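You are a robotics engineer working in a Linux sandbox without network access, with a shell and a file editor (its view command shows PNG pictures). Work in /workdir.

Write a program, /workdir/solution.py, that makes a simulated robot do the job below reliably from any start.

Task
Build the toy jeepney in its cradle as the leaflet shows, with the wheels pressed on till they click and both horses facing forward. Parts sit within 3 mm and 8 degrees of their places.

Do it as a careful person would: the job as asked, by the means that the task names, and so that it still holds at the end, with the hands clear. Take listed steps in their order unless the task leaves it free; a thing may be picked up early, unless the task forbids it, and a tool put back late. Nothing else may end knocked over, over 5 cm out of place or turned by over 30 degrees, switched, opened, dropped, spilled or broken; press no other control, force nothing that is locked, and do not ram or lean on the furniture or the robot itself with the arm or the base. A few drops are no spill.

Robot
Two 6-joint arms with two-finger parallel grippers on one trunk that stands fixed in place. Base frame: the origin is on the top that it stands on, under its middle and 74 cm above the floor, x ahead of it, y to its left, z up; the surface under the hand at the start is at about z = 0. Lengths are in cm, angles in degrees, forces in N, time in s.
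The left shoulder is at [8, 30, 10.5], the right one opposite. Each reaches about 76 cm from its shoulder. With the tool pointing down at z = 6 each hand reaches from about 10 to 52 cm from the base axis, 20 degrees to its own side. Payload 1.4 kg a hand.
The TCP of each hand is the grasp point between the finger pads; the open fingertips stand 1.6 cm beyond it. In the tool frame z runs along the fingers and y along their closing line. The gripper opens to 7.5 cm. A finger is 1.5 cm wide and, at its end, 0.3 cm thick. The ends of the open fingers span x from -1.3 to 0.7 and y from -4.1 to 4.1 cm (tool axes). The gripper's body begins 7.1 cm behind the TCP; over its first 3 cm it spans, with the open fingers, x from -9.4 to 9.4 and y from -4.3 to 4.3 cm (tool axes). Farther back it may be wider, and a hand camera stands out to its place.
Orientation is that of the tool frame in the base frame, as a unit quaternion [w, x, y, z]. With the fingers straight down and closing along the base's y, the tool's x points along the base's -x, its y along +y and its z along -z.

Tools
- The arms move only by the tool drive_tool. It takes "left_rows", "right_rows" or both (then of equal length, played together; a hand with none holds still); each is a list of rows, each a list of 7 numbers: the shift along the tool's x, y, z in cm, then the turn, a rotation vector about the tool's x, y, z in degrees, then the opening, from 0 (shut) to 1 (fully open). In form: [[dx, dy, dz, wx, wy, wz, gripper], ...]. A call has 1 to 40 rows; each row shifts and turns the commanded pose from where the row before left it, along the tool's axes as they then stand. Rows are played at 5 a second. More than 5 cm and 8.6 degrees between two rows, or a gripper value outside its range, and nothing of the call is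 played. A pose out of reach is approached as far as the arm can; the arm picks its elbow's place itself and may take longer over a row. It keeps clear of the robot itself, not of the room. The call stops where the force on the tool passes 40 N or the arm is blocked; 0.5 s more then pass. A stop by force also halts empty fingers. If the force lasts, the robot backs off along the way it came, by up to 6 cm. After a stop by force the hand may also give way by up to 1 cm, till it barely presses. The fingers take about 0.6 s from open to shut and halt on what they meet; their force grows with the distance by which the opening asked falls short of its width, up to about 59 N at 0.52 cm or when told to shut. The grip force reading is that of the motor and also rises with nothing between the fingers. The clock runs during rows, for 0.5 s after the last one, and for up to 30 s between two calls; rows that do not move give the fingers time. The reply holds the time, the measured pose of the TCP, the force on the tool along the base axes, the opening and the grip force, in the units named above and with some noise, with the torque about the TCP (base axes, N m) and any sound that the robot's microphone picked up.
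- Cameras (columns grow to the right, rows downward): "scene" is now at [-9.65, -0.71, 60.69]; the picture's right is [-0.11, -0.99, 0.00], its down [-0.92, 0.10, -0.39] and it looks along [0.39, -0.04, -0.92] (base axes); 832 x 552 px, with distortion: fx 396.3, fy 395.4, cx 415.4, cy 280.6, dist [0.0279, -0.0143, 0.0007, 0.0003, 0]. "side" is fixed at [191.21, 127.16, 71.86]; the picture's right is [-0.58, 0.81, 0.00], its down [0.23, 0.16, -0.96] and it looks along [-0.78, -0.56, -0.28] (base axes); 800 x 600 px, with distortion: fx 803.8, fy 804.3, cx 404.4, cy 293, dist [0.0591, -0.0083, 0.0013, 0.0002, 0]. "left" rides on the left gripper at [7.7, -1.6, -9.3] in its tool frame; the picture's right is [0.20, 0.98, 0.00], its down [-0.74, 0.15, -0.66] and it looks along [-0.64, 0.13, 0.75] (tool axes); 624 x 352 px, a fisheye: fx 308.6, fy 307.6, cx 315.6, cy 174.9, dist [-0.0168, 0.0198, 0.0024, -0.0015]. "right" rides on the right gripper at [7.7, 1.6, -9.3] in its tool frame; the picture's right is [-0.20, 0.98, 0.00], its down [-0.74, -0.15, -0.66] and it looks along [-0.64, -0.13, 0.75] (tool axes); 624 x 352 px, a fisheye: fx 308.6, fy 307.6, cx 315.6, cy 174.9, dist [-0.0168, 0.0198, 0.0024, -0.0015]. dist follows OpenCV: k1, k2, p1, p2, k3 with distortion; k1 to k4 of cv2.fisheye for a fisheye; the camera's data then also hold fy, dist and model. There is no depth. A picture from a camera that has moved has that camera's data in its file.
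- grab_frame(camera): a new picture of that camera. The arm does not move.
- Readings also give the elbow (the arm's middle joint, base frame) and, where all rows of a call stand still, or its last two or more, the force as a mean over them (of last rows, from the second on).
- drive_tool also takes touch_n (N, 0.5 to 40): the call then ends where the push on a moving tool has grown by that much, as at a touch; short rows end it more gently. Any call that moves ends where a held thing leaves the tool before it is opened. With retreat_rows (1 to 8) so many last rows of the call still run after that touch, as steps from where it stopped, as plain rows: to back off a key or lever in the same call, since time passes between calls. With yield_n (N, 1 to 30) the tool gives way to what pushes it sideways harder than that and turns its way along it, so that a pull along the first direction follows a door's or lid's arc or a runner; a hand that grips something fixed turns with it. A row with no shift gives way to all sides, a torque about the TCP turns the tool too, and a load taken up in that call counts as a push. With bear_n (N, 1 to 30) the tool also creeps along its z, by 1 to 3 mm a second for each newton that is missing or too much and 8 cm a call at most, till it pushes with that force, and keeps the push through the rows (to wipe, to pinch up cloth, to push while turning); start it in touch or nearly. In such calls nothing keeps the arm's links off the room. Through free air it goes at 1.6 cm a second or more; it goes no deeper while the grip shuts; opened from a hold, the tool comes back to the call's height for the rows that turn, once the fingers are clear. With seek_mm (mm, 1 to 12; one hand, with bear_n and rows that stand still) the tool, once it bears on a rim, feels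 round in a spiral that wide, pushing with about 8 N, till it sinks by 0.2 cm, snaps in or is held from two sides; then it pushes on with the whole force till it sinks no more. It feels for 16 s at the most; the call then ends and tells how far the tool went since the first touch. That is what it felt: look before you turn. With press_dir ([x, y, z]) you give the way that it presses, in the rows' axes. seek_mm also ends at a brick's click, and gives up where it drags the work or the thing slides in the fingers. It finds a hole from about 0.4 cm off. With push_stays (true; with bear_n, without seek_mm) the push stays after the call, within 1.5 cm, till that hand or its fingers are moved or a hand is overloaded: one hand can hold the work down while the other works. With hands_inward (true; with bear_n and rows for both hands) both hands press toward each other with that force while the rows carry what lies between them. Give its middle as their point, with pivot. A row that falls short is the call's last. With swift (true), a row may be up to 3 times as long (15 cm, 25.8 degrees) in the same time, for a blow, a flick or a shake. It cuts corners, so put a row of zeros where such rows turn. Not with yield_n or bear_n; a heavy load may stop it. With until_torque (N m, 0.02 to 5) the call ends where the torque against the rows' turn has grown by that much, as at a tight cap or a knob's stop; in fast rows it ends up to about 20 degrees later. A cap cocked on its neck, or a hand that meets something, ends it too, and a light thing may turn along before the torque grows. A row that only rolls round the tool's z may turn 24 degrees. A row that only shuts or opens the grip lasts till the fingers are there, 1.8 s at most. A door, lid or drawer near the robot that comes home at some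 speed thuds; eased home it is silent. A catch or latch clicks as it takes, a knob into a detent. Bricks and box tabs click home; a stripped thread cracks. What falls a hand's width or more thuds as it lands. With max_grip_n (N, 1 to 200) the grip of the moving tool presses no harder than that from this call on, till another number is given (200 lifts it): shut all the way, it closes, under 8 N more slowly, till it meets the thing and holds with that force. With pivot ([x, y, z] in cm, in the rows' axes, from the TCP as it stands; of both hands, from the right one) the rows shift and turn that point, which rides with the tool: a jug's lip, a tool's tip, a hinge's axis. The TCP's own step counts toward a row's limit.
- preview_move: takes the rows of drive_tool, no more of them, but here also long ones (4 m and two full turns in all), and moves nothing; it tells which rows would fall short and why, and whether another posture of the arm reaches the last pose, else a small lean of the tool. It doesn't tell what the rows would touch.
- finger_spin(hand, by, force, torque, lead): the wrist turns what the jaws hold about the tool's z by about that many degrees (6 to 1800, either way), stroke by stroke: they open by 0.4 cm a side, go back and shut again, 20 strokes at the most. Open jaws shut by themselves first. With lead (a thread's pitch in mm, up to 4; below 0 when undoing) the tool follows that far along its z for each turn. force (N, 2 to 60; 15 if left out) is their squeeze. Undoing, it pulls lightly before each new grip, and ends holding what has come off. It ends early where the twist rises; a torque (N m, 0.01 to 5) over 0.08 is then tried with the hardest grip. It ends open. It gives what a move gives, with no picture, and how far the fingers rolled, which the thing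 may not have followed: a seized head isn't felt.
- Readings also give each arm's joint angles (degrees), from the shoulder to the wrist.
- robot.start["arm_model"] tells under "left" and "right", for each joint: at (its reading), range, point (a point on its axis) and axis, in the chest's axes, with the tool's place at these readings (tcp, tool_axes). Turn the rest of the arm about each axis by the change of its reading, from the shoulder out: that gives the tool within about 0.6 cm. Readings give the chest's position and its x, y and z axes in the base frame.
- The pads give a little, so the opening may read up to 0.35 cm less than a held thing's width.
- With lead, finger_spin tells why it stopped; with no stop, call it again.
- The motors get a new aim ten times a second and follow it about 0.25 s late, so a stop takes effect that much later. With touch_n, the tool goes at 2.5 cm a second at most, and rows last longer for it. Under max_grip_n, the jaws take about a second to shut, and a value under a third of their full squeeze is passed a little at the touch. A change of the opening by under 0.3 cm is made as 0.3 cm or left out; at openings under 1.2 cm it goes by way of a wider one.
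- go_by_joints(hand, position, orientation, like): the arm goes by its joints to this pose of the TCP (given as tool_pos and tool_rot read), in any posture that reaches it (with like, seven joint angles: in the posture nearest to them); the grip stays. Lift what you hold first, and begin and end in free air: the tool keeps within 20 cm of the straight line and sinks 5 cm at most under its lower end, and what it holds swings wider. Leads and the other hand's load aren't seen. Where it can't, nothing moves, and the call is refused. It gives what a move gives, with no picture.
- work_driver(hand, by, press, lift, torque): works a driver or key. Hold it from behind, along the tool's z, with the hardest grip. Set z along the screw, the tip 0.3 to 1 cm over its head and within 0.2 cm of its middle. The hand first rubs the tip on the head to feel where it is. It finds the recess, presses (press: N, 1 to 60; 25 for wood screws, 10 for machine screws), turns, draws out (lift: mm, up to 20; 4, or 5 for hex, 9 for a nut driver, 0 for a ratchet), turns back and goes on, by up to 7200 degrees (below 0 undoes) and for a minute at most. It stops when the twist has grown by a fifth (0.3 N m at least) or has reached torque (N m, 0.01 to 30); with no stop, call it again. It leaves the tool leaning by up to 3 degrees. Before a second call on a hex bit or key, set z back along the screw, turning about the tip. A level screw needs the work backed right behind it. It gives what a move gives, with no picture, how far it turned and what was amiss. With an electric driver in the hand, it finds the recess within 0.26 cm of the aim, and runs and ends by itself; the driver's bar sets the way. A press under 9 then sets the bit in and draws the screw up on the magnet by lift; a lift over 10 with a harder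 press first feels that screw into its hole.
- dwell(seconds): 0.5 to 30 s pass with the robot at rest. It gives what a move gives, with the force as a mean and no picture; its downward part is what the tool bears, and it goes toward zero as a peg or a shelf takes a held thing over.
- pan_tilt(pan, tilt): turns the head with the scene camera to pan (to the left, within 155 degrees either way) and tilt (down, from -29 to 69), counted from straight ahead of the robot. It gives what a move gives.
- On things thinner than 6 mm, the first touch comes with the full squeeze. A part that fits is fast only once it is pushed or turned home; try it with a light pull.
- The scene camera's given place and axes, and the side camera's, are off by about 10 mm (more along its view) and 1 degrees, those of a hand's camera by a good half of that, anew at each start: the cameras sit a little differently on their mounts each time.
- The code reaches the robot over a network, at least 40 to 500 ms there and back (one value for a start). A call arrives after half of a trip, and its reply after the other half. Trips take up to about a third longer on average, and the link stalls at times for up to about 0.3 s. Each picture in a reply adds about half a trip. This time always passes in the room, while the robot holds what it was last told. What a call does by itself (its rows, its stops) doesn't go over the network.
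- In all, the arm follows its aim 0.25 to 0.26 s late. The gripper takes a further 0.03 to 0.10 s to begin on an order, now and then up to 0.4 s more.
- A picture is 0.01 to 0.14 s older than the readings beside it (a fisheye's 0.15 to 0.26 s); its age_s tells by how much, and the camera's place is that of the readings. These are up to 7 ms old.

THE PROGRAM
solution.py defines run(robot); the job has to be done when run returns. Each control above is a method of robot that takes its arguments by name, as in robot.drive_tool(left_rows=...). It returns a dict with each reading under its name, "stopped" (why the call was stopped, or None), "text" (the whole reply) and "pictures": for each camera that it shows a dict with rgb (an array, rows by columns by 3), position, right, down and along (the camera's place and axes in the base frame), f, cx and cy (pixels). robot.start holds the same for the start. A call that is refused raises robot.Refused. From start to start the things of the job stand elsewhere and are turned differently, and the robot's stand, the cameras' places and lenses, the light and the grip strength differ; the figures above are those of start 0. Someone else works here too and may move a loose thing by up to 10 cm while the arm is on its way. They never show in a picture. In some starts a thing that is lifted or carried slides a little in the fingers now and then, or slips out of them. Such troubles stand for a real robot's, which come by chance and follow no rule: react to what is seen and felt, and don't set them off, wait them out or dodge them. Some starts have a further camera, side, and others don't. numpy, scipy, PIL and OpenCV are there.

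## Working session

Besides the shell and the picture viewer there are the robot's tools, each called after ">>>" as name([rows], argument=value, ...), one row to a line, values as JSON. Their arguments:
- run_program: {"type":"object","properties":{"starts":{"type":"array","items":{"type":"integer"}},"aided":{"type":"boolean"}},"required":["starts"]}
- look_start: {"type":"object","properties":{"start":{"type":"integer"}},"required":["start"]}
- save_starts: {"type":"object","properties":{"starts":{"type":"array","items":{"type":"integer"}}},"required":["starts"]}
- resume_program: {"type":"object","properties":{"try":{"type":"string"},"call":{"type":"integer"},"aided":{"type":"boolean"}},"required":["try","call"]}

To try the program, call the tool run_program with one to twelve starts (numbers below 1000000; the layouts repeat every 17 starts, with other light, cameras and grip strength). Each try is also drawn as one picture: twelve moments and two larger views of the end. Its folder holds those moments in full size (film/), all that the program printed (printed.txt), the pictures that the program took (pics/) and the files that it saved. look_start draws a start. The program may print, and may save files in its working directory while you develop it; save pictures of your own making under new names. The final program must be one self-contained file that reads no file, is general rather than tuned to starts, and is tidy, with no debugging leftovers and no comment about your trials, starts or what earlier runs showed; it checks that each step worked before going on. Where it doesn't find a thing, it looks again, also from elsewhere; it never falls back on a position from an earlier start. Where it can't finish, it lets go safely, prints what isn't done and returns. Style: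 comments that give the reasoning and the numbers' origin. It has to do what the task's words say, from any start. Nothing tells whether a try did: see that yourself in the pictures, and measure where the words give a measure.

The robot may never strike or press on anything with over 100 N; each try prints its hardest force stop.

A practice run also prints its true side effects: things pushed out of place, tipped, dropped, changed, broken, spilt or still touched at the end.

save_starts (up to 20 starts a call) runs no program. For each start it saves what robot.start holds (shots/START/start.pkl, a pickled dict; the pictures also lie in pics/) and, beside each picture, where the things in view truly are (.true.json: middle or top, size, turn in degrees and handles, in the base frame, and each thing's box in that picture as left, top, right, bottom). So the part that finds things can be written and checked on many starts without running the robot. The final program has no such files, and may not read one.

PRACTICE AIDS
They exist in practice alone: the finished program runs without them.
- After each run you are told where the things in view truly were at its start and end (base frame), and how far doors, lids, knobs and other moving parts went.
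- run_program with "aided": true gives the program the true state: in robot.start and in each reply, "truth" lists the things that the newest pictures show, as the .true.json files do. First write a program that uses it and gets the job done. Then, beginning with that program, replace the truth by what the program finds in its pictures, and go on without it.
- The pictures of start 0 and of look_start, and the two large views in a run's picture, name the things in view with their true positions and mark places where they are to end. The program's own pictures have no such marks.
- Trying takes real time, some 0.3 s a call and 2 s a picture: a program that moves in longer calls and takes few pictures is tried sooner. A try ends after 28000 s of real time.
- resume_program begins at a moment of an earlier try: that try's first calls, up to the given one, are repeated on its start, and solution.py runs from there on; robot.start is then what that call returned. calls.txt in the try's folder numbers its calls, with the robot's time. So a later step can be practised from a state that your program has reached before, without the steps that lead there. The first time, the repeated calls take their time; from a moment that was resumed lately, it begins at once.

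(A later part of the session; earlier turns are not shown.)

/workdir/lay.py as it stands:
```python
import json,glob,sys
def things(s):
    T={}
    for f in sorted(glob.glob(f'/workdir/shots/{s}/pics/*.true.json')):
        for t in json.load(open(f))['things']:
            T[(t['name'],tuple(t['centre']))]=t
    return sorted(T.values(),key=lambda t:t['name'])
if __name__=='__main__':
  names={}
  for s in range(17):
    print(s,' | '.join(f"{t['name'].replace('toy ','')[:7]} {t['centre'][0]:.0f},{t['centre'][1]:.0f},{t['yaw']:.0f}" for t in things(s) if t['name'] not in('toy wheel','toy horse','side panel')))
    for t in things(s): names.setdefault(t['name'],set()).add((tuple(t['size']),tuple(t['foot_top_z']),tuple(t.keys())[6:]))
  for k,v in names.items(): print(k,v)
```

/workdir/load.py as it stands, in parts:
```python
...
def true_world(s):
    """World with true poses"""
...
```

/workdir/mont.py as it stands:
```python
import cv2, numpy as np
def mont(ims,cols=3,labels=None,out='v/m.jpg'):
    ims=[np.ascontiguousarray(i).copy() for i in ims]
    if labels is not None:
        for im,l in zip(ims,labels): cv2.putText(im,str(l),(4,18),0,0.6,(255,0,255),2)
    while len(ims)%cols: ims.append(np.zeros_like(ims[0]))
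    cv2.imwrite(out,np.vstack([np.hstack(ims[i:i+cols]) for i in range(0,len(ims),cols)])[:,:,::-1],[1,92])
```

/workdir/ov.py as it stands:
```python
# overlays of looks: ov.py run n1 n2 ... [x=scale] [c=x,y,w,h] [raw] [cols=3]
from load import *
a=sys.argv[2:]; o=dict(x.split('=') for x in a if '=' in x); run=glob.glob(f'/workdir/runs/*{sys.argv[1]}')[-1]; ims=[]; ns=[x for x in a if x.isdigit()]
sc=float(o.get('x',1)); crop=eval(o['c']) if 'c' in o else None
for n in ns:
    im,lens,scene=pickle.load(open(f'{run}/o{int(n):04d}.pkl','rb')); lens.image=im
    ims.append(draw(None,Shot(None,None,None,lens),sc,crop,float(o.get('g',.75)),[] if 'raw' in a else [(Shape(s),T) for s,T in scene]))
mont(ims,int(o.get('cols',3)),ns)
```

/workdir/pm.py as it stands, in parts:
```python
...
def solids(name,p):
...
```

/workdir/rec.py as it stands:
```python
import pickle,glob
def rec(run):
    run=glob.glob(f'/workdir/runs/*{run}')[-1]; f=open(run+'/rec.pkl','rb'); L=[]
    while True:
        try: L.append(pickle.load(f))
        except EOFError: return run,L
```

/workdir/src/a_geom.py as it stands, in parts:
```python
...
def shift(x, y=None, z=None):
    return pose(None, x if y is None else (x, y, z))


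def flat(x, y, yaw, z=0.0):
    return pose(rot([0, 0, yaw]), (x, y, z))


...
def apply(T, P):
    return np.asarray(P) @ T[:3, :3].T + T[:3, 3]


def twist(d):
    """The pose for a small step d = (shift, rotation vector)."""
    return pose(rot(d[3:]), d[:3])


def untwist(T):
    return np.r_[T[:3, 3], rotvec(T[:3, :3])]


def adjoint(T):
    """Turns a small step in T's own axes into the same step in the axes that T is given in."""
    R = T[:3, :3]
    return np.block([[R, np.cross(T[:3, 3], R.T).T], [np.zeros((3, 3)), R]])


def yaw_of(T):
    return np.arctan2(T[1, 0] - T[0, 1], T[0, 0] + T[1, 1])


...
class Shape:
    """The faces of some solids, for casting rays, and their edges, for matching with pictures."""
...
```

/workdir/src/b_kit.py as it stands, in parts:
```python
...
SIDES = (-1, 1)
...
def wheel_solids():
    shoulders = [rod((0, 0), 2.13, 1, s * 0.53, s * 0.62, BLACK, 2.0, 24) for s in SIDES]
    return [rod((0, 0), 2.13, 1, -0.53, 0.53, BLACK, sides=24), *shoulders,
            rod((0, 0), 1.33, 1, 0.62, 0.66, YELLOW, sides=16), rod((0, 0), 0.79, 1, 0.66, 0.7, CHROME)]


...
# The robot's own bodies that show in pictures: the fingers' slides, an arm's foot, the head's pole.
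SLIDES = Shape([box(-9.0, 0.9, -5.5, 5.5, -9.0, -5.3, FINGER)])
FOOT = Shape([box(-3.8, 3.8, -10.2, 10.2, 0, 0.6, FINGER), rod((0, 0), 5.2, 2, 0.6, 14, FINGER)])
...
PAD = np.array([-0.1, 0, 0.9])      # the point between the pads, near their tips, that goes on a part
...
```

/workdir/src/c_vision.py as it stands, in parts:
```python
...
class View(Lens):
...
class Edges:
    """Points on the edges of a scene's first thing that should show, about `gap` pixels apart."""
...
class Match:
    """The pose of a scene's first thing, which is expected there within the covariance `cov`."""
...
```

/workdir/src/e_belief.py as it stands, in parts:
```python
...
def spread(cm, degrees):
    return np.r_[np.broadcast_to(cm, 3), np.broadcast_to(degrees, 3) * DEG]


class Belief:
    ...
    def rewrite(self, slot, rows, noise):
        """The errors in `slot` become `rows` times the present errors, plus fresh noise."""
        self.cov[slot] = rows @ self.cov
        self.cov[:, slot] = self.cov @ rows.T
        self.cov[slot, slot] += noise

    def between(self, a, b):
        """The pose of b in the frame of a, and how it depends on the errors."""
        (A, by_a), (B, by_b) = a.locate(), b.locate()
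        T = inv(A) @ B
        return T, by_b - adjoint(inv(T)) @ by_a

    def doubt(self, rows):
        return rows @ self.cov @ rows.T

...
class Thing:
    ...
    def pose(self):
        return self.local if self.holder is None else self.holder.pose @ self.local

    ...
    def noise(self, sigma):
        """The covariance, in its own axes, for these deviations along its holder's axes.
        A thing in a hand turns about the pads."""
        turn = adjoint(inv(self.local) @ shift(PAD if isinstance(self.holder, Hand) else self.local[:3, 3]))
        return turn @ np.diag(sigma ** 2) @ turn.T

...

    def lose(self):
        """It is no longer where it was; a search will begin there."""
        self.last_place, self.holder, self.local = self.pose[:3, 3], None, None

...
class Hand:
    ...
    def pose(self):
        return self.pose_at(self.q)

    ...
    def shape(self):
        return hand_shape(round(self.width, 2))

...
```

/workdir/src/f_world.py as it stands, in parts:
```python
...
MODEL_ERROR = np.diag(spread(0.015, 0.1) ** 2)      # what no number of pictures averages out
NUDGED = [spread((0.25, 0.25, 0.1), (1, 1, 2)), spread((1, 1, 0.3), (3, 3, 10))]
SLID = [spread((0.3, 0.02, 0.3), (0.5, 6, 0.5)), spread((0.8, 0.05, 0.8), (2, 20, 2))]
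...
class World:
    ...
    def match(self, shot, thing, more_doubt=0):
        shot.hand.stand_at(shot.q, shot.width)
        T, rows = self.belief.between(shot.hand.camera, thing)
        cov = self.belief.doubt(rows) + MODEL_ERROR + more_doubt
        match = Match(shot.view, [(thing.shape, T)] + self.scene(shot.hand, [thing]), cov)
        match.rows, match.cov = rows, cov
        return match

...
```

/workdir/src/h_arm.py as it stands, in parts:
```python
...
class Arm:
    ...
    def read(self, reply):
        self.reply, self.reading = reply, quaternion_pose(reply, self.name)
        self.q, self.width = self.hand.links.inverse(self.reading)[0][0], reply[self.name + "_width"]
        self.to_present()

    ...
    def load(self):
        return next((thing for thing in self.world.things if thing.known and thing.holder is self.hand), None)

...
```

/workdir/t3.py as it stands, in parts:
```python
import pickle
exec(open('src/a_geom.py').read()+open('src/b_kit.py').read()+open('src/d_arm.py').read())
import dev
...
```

View /workdir/v/m.jpg

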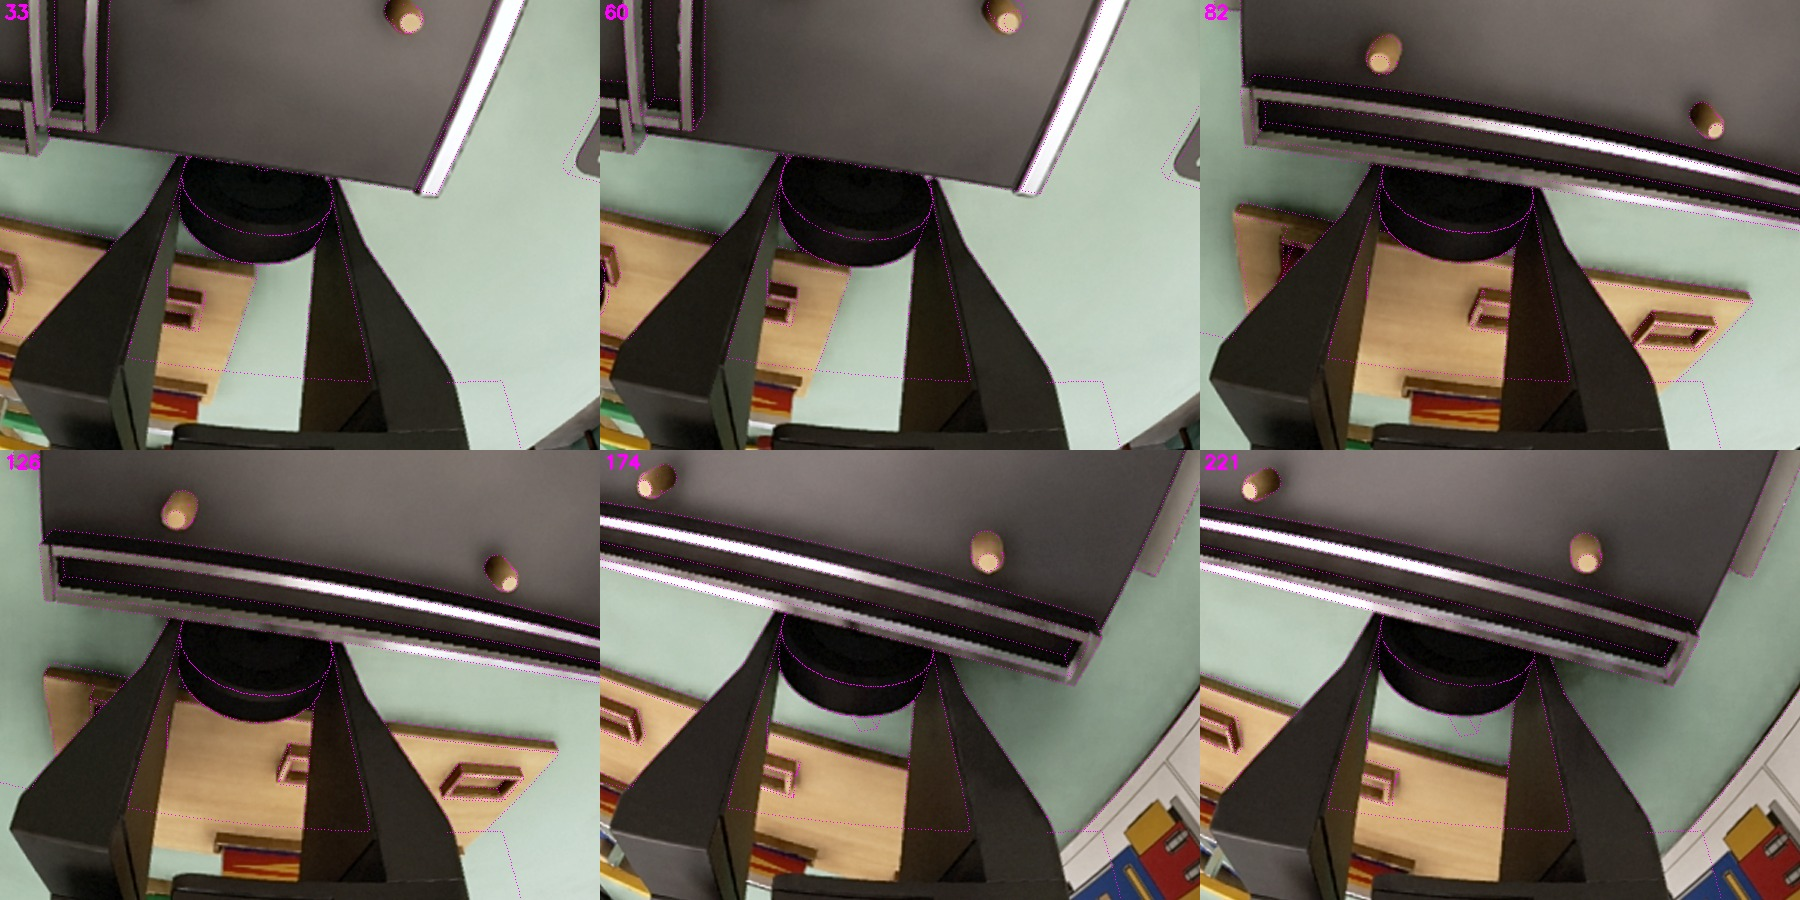

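```bash
cd /workdir && python ov.py 010_start10 231 137 x=2.6 c=0,0,624,260 cols=1; python - <<'EOF'
from rec import *
run,L=rec('010_start10')
for t in L[231][2]['truth']: print(t)
EOF
```

```text
{'name': 'side panel', 'centre': [30.4, 57.5, 3.9], 'size': [15.0, 0.7, 6.2], 'yaw': -3.0, 'tilt': 0, 'foot_top_z': [0.8, 7.0]}
{'name': 'toy horse', 'centre': [43.9, 57.4, 2.6], 'size': [3.0, 0.8, 3.6], 'yaw': 87.0, 'tilt': 0, 'foot_top_z': [0.8, 4.4]}
{'name': 'toy bench', 'centre': [37.7, 67.3, 1.1], 'size': [10.0, 1.6, 2.2], 'yaw': -3.0, 'tilt': 0, 'foot_top_z': [0.0, 2.2]}
{'name': 'side panel', 'centre': [29.9, 10.3, 3.9], 'size': [15.0, 0.7, 6.2], 'yaw': -1.0, 'tilt': 0, 'foot_top_z': [0.8, 7.0]}
{'name': 'toy horse', 'centre': [43.4, 9.2, 2.6], 'size': [3.0, 0.8, 3.6], 'yaw': -91.0, 'tilt': 0, 'foot_top_z': [0.8, 4.4]}
{'name': 'toy bench', 'centre': [40.1, 75.7, 1.1], 'size': [10.0, 1.6, 2.2], 'yaw': 96.0, 'tilt': 0, 'foot_top_z': [0.0, 2.2]}
{'name': 'windscreen', 'centre': [43.5, 49.7, 3.9], 'size': [0.7, 6.1, 6.2], 'yaw': -3.0, 'tilt': 0, 'foot_top_z': [0.8, 7.0]}
{'name': 'toy bonnet', 'centre': [21.1, 73.2, 2.0], 'size': [7.2, 11.2, 4.0], 'yaw': 113.0, 'tilt': 0, 'foot_top_z': [0.0, 4.0]}
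{'name': 'toy roof', 'centre': [21.6, -5.1, 1.5], 'size': [18.0, 8.7, 2.9], 'yaw': 132.0, 'tilt': 0, 'foot_top_z': [0.0, 2.9]}
{'name': 'route sign', 'centre': [37.3, 27.8, 0.4], 'size': [0.7, 5.2, 2.6], 'yaw': -31.0, 'tilt': 90, 'foot_top_z': [0.0, 0.7]}
{'name': 'toy wheel', 'centre': [22.2, 40.1, 3.0], 'size': [4.4, 4.4, 1.4], 'yaw': 0.0, 'tilt': 90, 'foot_top_z': [0.6, 5.4]}
{'name': 'toy wheel', 'centre': [38.2, 40.1, 3.0], 'size': [4.4, 4.4, 1.4], 'yaw': 0.0, 'tilt': 90, 'foot_top_z': [0.5, 5.5]}
{'name': 'toy wheel', 'centre': [22.3, 29.9, 3.0], 'size': [4.4, 4.4, 1.4], 'yaw': -180.0, 'tilt': 90, 'foot_top_z': [0.6, 5.4]}
{'name': 'toy wheel', 'centre': [38.3, 30.0, 3.0], 'size': [4.4, 4.4, 1.4], 'yaw': -180.0, 'tilt': 90, 'foot_top_z': [0.3, 5.8]}
{'name': 'jeepney chassis', 'centre': [31.1, 35.0, 3.8], 'size': [27.0, 9.2, 3.6], 'yaw': 0.0, 'tilt': 0, 'foot_top_z': [2.0, 5.6]}
{'name': 'parts board', 'centre': [34.0, 14.2, 0.8], 'size': [13.0, 25.0, 1.5], 'yaw': -91.0, 'tilt': 0, 'foot_top_z': [0.0, 1.5]}
```

View /workdir/v/m.jpg

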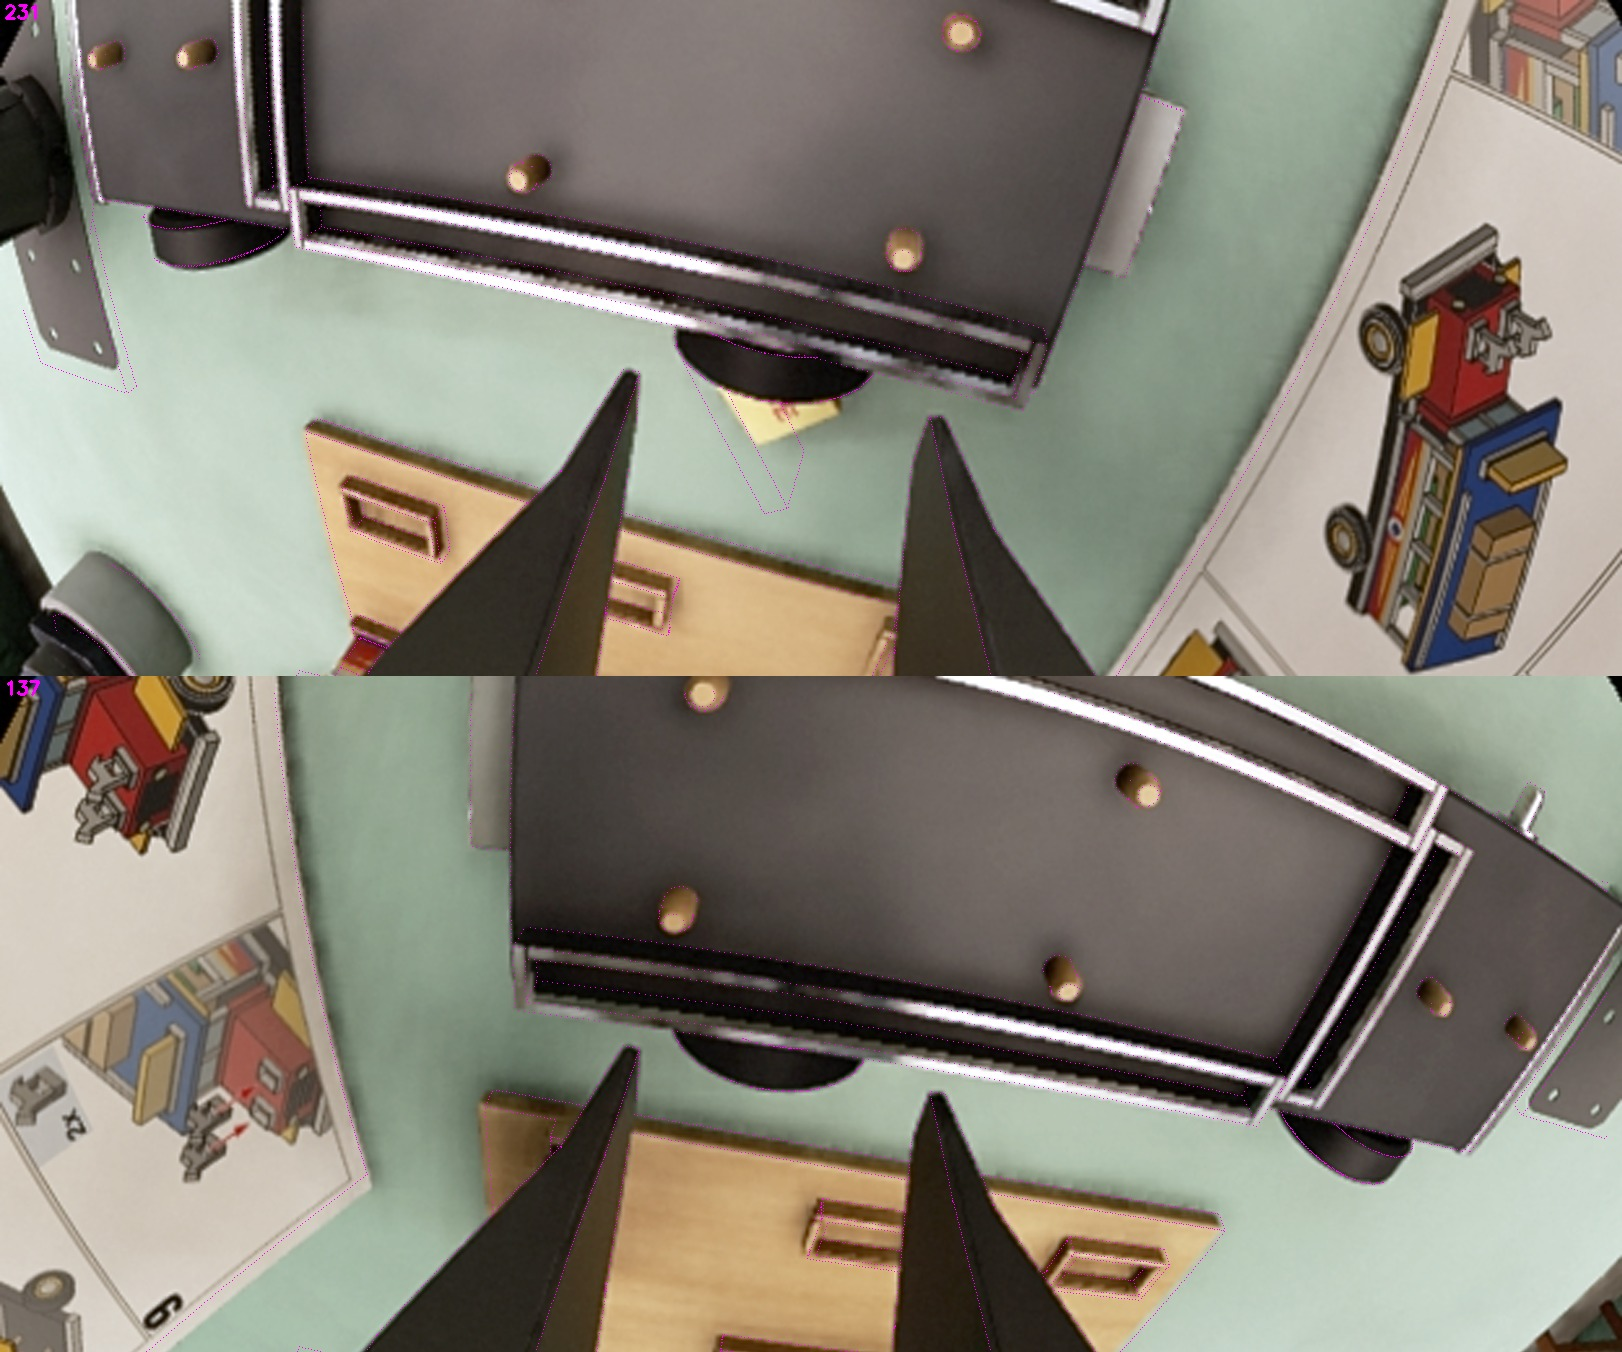

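```bash
cd /workdir && python ov.py 010_start10 23 25 29 148 x=5 c=230,110,180,130 cols=2 g=0.5; cat t12.py
```

```text
from load import *
from rec import rec
from scipy.optimize import minimize
D=[]
for name in ('008_start7','008_start10'):
    run,L=rec(name); C=[t for r in L for t in r[2].get('truth',[]) if 'chassis' in t['name']][0]; C=flat(*C['centre'][:2],C['yaw']*DEG)
    for n in range(19,47):
        if not os.path.exists(f'{run}/o{n:04d}.pkl'): continue
        _,_,scene=pickle.load(open(f'{run}/o{n:04d}.pkl','rb')); scene=[(Shape(s),T) for s,T in scene]
        k=min([k for k,(s,T) in enumerate(scene) if len(s.solids)==3 and len(s.solids[0][0])==24],key=lambda k:np.linalg.norm(scene[k][1][:3,3]-scene[1][1][:3,3]))
        toW=C@inv(scene[5][1]); t=min([t for t in L[n][2]['truth'] if 'wheel' in t['name']],key=lambda t:np.linalg.norm(t['centre']-(toW@scene[k][1])[:3,3]))
        D.append((n,View(L[n][2]['pictures']['left']),scene[k][1],scene[:k]+scene[k+1:],toW,t['centre']))
def wheel(R,a,r,b):
    return Shape([rod((0,0),R,1,-a,a,BLACK,sides=24),rod((0,0),R,1,a,b,BLACK,r,24),rod((0,0),R,1,-a,-b,BLACK,r,24),rod((0,0),1.33,1,b,b+.04,YELLOW,sides=16)])
def ev(p,v=False):
    S=wheel(*p); sc=[]; E=[]
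    for n,view,T,others,toW,t in D:
        cov=np.diag(spread(.15,1.)**2); m=Match(view,[(S,T)]+others,cov); m=Match(view,[(S,m.pose)]+others,cov); sc.append(m.score); E.append((toW@m.pose)[:3,3]-t)
    E=np.array(E); h=np.array([d[0]>34 for d in D]); print(p,np.mean(sc).round(3),'err at axle',E[h].mean(0),E[h].std(0),'board',E[~h].mean(0),flush=True)
for p in [(2.14,.55,1.9,.65),(2.12,.55,1.9,.65),(2.12,.55,1.9,.7),(2.13,.52,1.8,.7),(2.15,.5,1.8,.7),(2.1,.58,1.9,.7),(2.13,.53,2.0,.62)]: ev(p)
```

View /workdir/v/m.jpg

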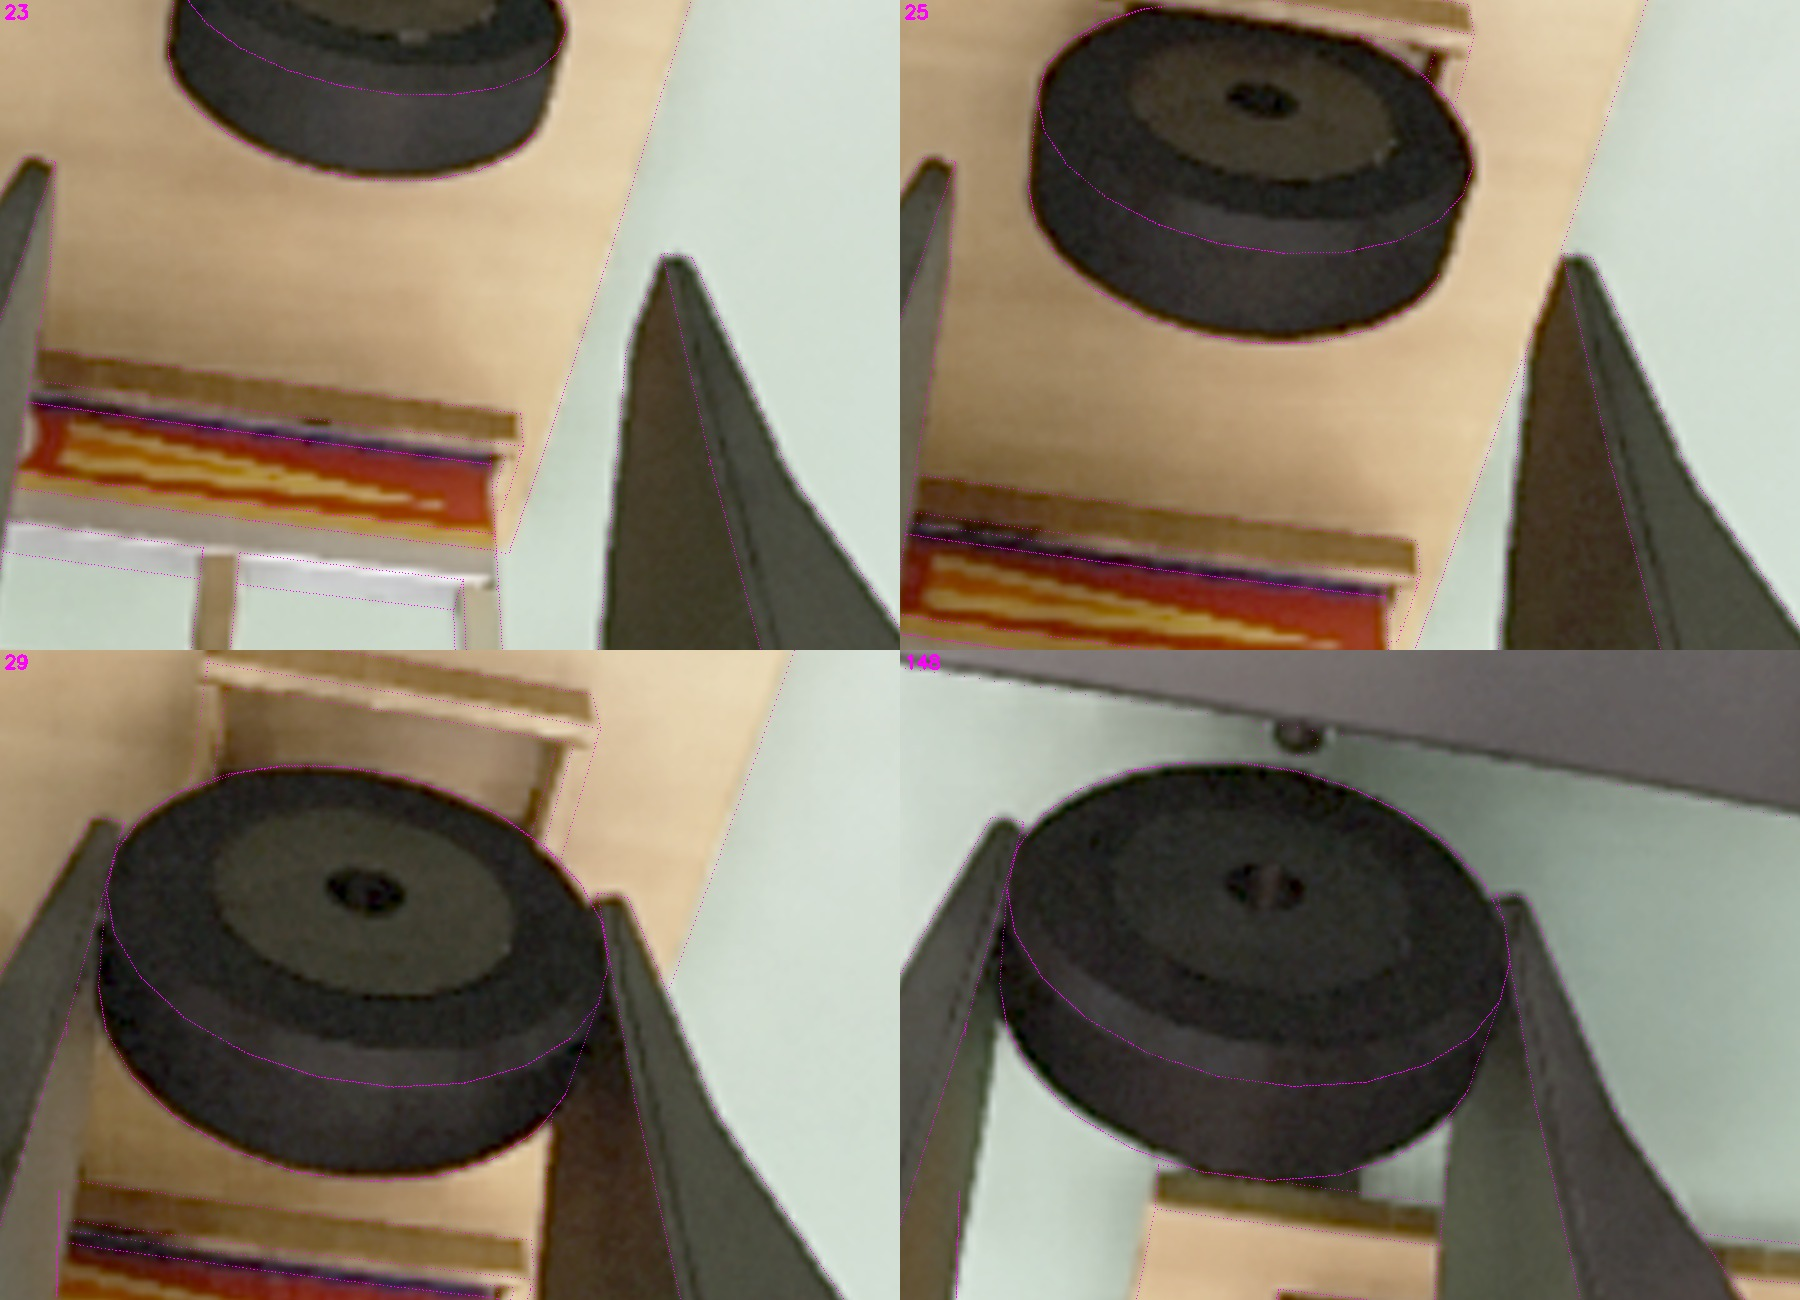

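```bash
cd /workdir && export OMP_NUM_THREADS=1 OPENBLAS_NUM_THREADS=1 && cat > t15.py <<'EOF'
from load import *
from rec import rec
from scipy.optimize import minimize
D=[]
for name,hi in (('008_start7',47),('008_start10',47),('010_start10',236)):
    run,L=rec(name); C=[t for r in L for t in r[2].get('truth',[]) if 'chassis' in t['name']][0]; C=flat(*C['centre'][:2],C['yaw']*DEG)@shift(-.05,0,0)
    for n in range(19,hi):
        if not os.path.exists(f'{run}/o{n:04d}.pkl'): continue
        _,_,scene=pickle.load(open(f'{run}/o{n:04d}.pkl','rb')); scene=[(Shape(s),T) for s,T in scene]
        view=View(L[n][2]['pictures']['left'])
        m=Match(view,[scene[5]]+scene[:5]+scene[6:],np.diag(spread(.2,.5)**2))
        if m.length<500 or m.score<.4: continue
        toW=C@inv(m.pose); d=untwist(inv(scene[5][1])@m.pose)
        wh=[k for k,(s,T) in enumerate(scene) if len(s.solids[0][0])==24]
        for k in wh:
            T=toW@scene[k][1]; t=min([t for t in L[n][2]['truth'] if 'wheel' in t['name']],key=lambda t:np.linalg.norm(t['centre']-T[:3,3]))
            if np.linalg.norm(scene[k][1][:3,3])>24 or np.linalg.norm(t['centre']-T[:3,3])>1 or abs((inv(C)@T)[1,3])>8: continue
            T[:3,3]=t['centre']; T=inv(toW)@T; others=scene[:k]+scene[k+1:]
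            if Edges(view,[(SHAPES['wheel'],T)]+others,3).length<120: continue
            D.append((name,n,view,T,others,toW,np.array(t['centre']),abs((inv(C)@toW@T)[1,3])<5.4,C))
print(len(D),sum(d[7] for d in D))
def wheel(R,a,r,b,sides=32):
    return Shape([rod((0,0),R,1,-a,a,BLACK,sides=sides),rod((0,0),R,1,a,b,BLACK,r,sides),rod((0,0),R,1,-a,-b,BLACK,r,sides),rod((0,0),1.33,1,b,b+.04,YELLOW,sides=16)])
def ev(p,v=False):
    S=wheel(*p); sc=[]; E=[]; s2=[]
    for name,n,view,T,others,toW,t,on,C in D:
        cov=np.diag(spread(.15,1.)**2); m=Match(view,[(S,T)]+others,cov); m=Match(view,[(S,m.pose)]+others,cov); sc.append(m.score)
        s2.append(Match(view,[(S,T)]+others,np.diag(spread(.03,1.)**2)).score)
        e=(toW@m.pose)[:3,3]-t; e[1]*=np.sign((inv(C)@toW@T)[1,3]); E.append(e)
        if v: print(name,n,on,round(m.score,2),e)
    E=np.array(E); h=np.array([d[7] for d in D]); print(p,np.mean(sc).round(3),np.mean(s2).round(3),'on axle',E[h].mean(0),E[h].std(0),'held',E[~h].mean(0),E[~h].std(0),flush=True)
if __name__=='__main__':
  for p in [(2.13,.53,2.0,.62),(2.2,.5,1.95,.7),(2.18,.5,1.9,.7),(2.18,.45,1.9,.7),(2.2,.45,1.9,.68),(2.17,.5,1.9,.66),(2.2,.4,1.9,.65)]: ev(p)
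EOF
time python t15.py
```

```text
46 21
(2.13, 0.53, 2.0, 0.62) 0.83 0.763 on axle [ 0.04 -0.03  0.14] [0.11 0.07 0.03] held [ 0.05 -0.1   0.13] [0.09 0.16 0.11]
(2.2, 0.5, 1.95, 0.7) 0.798 0.747 on axle [ 0.   -0.    0.04] [0.1  0.08 0.04] held [ 0.03  0.07 -0.09] [0.09 0.13 0.07]
(2.18, 0.5, 1.9, 0.7) 0.802 0.749 on axle [ 0.04 -0.02  0.1 ] [0.12 0.08 0.04] held [ 0.03  0.01 -0.01] [0.09 0.14 0.09]
(2.18, 0.45, 1.9, 0.7) 0.771 0.715 on axle [0.02 0.01 0.1 ] [0.1  0.09 0.04] held [0.03 0.   0.05] [0.09 0.12 0.07]
(2.2, 0.45, 1.9, 0.68) 0.768 0.71 on axle [0.04 0.02 0.06] [0.11 0.09 0.06] held [ 0.03  0.06 -0.04] [0.09 0.13 0.08]
(2.17, 0.5, 1.9, 0.66) 0.816 0.737 on axle [ 0.02 -0.01  0.09] [0.12 0.08 0.04] held [ 0.03 -0.01  0.03] [0.09 0.14 0.09]
(2.2, 0.4, 1.9, 0.65) 0.739 0.686 on axle [0.01 0.06 0.05] [0.09 0.08 0.05] held [0.03 0.01 0.04] [0.09 0.11 0.09]
real	1m22.606s
user	1m20.021s
sys	0m0.869s
```

```bash
cd /workdir
python - <<'EOF'
import re
def sub(f,a,b):
    s=open(f).read(); assert s.count(a)==1,(f,a,s.count(a)); open(f,'w').write(s.replace(a,b))
sub('src/b_kit.py','''    shoulders = [rod((0, 0), 2.13, 1, s * 0.53, s * 0.62, BLACK, 2.0, 24) for s in SIDES]
    return [rod((0, 0), 2.13, 1, -0.53, 0.53, BLACK, sides=24), *shoulders,
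            rod((0, 0), 1.33, 1, 0.62, 0.66, YELLOW, sides=16), rod((0, 0), 0.79, 1, 0.66, 0.7, CHROME)]''',
'''    shoulders = [rod((0, 0), 2.18, 1, s * 0.5, s * 0.67, BLACK, 1.92, 24) for s in SIDES]
    return [rod((0, 0), 2.18, 1, -0.5, 0.5, BLACK, sides=24), *shoulders,
            rod((0, 0), 1.33, 1, 0.67, 0.7, YELLOW, sides=16), rod((0, 0), 0.79, 1, 0.7, 0.73, CHROME)]''')
sub('src/b_kit.py','SLIDES = Shape([box(-9.0, 0.9, -5.5, 5.5, -9.0, -5.3, FINGER)])','SLIDES = Shape([box(-9.0, 0.6, -4.5, 4.5, -9.0, -6.2, FINGER)])')
sub('src/f_world.py','''        cov = self.belief.doubt(rows) + MODEL_ERROR + more_doubt
''','''        cov = self.belief.doubt(rows) + MODEL_ERROR + more_doubt
        sight = (thing.shape.centre - inv(T)[:3, 3]) * SIZE_ERROR / thing.shape.radius
        cov[:3, :3] += np.outer(sight, sight)
''')
sub('src/f_world.py','NUDGED =','SIZE_ERROR = 0.04       # cm; blur swells or shrinks an outline, which passes for a change of distance\nNUDGED =')
sub('src/e_belief.py','''    def lose(self):''','''    def gripped_by(self, hand, grip, sigma):
        """The pads centre the thing and turn it into line with them; the rest of its pose stays."""
        kept, (T, rows) = np.array([1, 0, 1, 0, 1, 0]), self.belief.between(hand, self)
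        off = untwist(shift(-PAD) @ T @ grip @ shift(PAD))
        self.holder, self.local = hand, shift(PAD) @ twist(kept * off) @ shift(-PAD) @ inv(grip)
        rows = adjoint(inv(self.local) @ shift(PAD)) @ np.diag(kept) @ adjoint(shift(-PAD) @ T) @ rows
        self.belief.rewrite(self.slot, rows, self.noise(sigma))

    def lose(self):''')
EOF
python - <<'EOF'
import sys; sys.path.insert(0,'/workdir')
from load import *
import lay
for s in range(17):
    T=lay.things(s); c=[t for t in T if 'chassis' in t['name']]; l=[t for t in T if 'leaflet' in t['name']]
    W=true_world(s); C=W.things[0].pose
    print(s,C[:2,3],round(yaw_of(C)/DEG),[ (apply(inv(C),t['centre']).round(0),t['yaw']) for t in l],' '.join(f"{t.kind}:{apply(inv(C),t.pose[:3,3])[:2].round(0)}" for t in W.things if t.holder is None and t.kind not in('chassis','leaflet')))
EOF
```

```text
0 [29.1 -0.8] -45 [(array([26., -6., 13.]), -134.0)] left board:[-8. 19.] right board:[  0. -21.] bench:[12. 31.] bench:[ 5. 37.] bonnet:[-23.  38.] roof:[-10. -45.] sign:[2. 8.]
1 [31.1 35. ] 0 [(array([29.,  1., 13.]), -92.0)] left board:[-8. 14.] right board:[ -3. -20.] bench:[-18.  33.] bench:[-8. 39.] bonnet:[ 7. 45.] roof:[ 13. -40.] sign:[ 6. -9.]
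2 [43.2 13.4] -45 [] left board:[-5. 21.] right board:[ -4. -19.] bench:[11.  9.] bench:[20. 26.] bonnet:[ 5. 39.] roof:[  4. -39.] sign:[-7. 10.]
3 [46.7 16.9] -45 [] left board:[-0. 15.] right board:[ -1. -23.] bench:[15. 32.] bench:[ 1. 45.] bonnet:[-30.  25.] roof:[ 10. -39.] sign:[-18.  -1.]
4 [43.2 20.4] -45 [(array([28., -4., 13.]), -133.0)] left board:[-5. 22.] right board:[  2. -19.] bench:[ 6. 11.] bench:[-2. 35.] bonnet:[-20.  38.] roof:[  1. -39.] sign:[ 7. -8.]
5 [43.2 20.4] -45 [(array([26., -1., 13.]), -134.0)] left board:[-3. 15.] right board:[ -7. -22.] bench:[-33.  24.] bench:[ 2. 34.] bonnet:[-2. 49.] roof:[  0. -45.] sign:[ -8. -23.]
6 [36.1 13.4] -45 [] left board:[-4. 16.] right board:[-10. -16.] bench:[15. 34.] bench:[-12.  39.] bonnet:[-28.  25.] roof:[ -5. -41.] sign:[17. 12.]
7 [36.1 25. ] 0 [] left board:[-4. 25.] right board:[-10. -22.] bench:[ 6. 13.] bench:[16. 34.] bonnet:[-27.  34.] roof:[  7. -46.] sign:[ 2. -9.]
8 [43.2 13.4] -45 [] left board:[ 4. 17.] right board:[ -2. -19.] bench:[ 4. 32.] bench:[-6. 43.] bonnet:[-22.  35.] roof:[ 11. -42.] sign:[ -4. -37.]
9 [43.2 20.4] -45 [(array([30., -2., 13.]), -137.0)] left board:[-5. 19.] right board:[ -1. -17.] bench:[-8. 33.] bench:[7. 9.] bonnet:[ 9. 38.] roof:[  9. -42.] sign:[ -6. -33.]
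10 [31.1 35. ] 0 [] left board:[ 3. 18.] right board:[  3. -21.] bench:[ 7. 32.] bench:[ 9. 41.] bonnet:[-10.  38.] roof:[-10. -40.] sign:[ 6. -8.]
11 [39.7 16.9] -45 [(array([29., -1., 13.]), -134.0)] left board:[-0. 19.] right board:[ -5. -19.] bench:[-2. 34.] bench:[-8. 48.] bonnet:[-22.  45.] roof:[ 10. -40.] sign:[ 13. -17.]
12 [26.1 35. ] 0 [(array([27., -5., 13.]), -89.0)] left board:[-0. 13.] right board:[  2. -18.] bench:[-16.  34.] bench:[-5. 41.] bonnet:[ 2. 29.] roof:[-11. -38.] sign:[  4. -30.]
13 [43.2 20.4] -45 [(array([28., -2., 13.]), -140.0)] left board:[-12.  22.] right board:[ -5. -17.] bench:[10. 22.] bench:[-0. 44.] bonnet:[-9. 35.] roof:[  9. -40.] sign:[-15. -10.]
14 [29.1 -0.8] -45 [] left board:[ 1. 23.] right board:[  1. -17.] bench:[-16.  34.] bench:[19. 46.] bonnet:[-9. 46.] roof:[-12. -42.] sign:[-23. -11.]
15 [36.1 20.4] -45 [(array([28., -0., 13.]), -140.0)] left board:[ 1. 21.] right board:[  2. -21.] bench:[ 8. 38.] bench:[-26.  16.] bonnet:[-14.  43.] roof:[  9. -39.] sign:[-19.  -1.]
16 [43.2 13.4] -45 [] left board:[-1. 19.] right board:[-12. -21.] bench:[-8. 33.] bench:[14. 39.] bonnet:[-9. 45.] roof:[ 12. -39.] sign:[16.  9.]
```

```bash
cd /workdir && export OMP_NUM_THREADS=1 OPENBLAS_NUM_THREADS=1 && python - <<'EOF'
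from load import *
for s in range(17):
    W=true_world(s); H=W.hands['left']; o=[]
    for t in W.things:
        d=t.pose[:3,3]-H.links.foot; r=np.hypot(*d[:2])
        if t.kind in('bench','bonnet','sign','horse','windscreen','panel') and r>58 and (t.kind!='sign' or np.linalg.norm((t.pose[:3,3]-W.hands['right'].links.foot)[:2])>50):
            a=(yaw_of(t.pose)-np.arctan2(d[1],d[0]))/DEG; a=(a+180)%360-180 if t.kind=='bonnet' else (a+90)%180-90
            o.append(f'{t.kind} r{r:.1f} a{a:.0f}')
    print(s,o)
print(H.links.foot,H.links.low/DEG,H.links.high/DEG,H.camera.local)
EOF
```

```text
0 []
1 ['bonnet r59.4 a-23']
2 ['horse r58.5 a48', 'bench r71.1 a63', 'bonnet r69.2 a130']
3 ['horse r61.0 a42', 'bench r73.4 a-63', 'bench r75.3 a-29']
4 ['horse r59.5 a39', 'bench r62.6 a-46', 'bonnet r59.1 a31']
5 ['bench r63.6 a78', 'bonnet r75.6 a123']
6 ['bench r64.8 a11']
7 []
8 ['horse r63.1 a55', 'windscreen r59.0 a-29', 'bench r62.2 a-25', 'bench r66.4 a-14']
9 ['bench r58.3 a-43', 'bonnet r71.0 a20']
10 []
11 ['bench r58.2 a82', 'bench r67.3 a44', 'bonnet r60.2 a117']
12 []
13 ['bench r59.9 a-44', 'bench r71.3 a-66', 'bonnet r60.0 a-150']
14 ['bench r69.8 a56']
15 ['bench r63.5 a-10', 'bonnet r59.2 a-107']
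16 ['horse r60.0 a46', 'bench r74.7 a2', 'bonnet r66.3 a18', 'sign r58.6 a-14']
[ 6. 30.  0.] [-173.  -88.    2.  -88.  -88. -118.] [148. 118. 175.  88.  88. 118.] [[ 0.2  -0.74 -0.64  7.75]
 [ 0.98  0.15  0.13 -1.64]
 [-0.   -0.66  0.75 -9.32]
 [ 0.    0.    0.    1.  ]]
```

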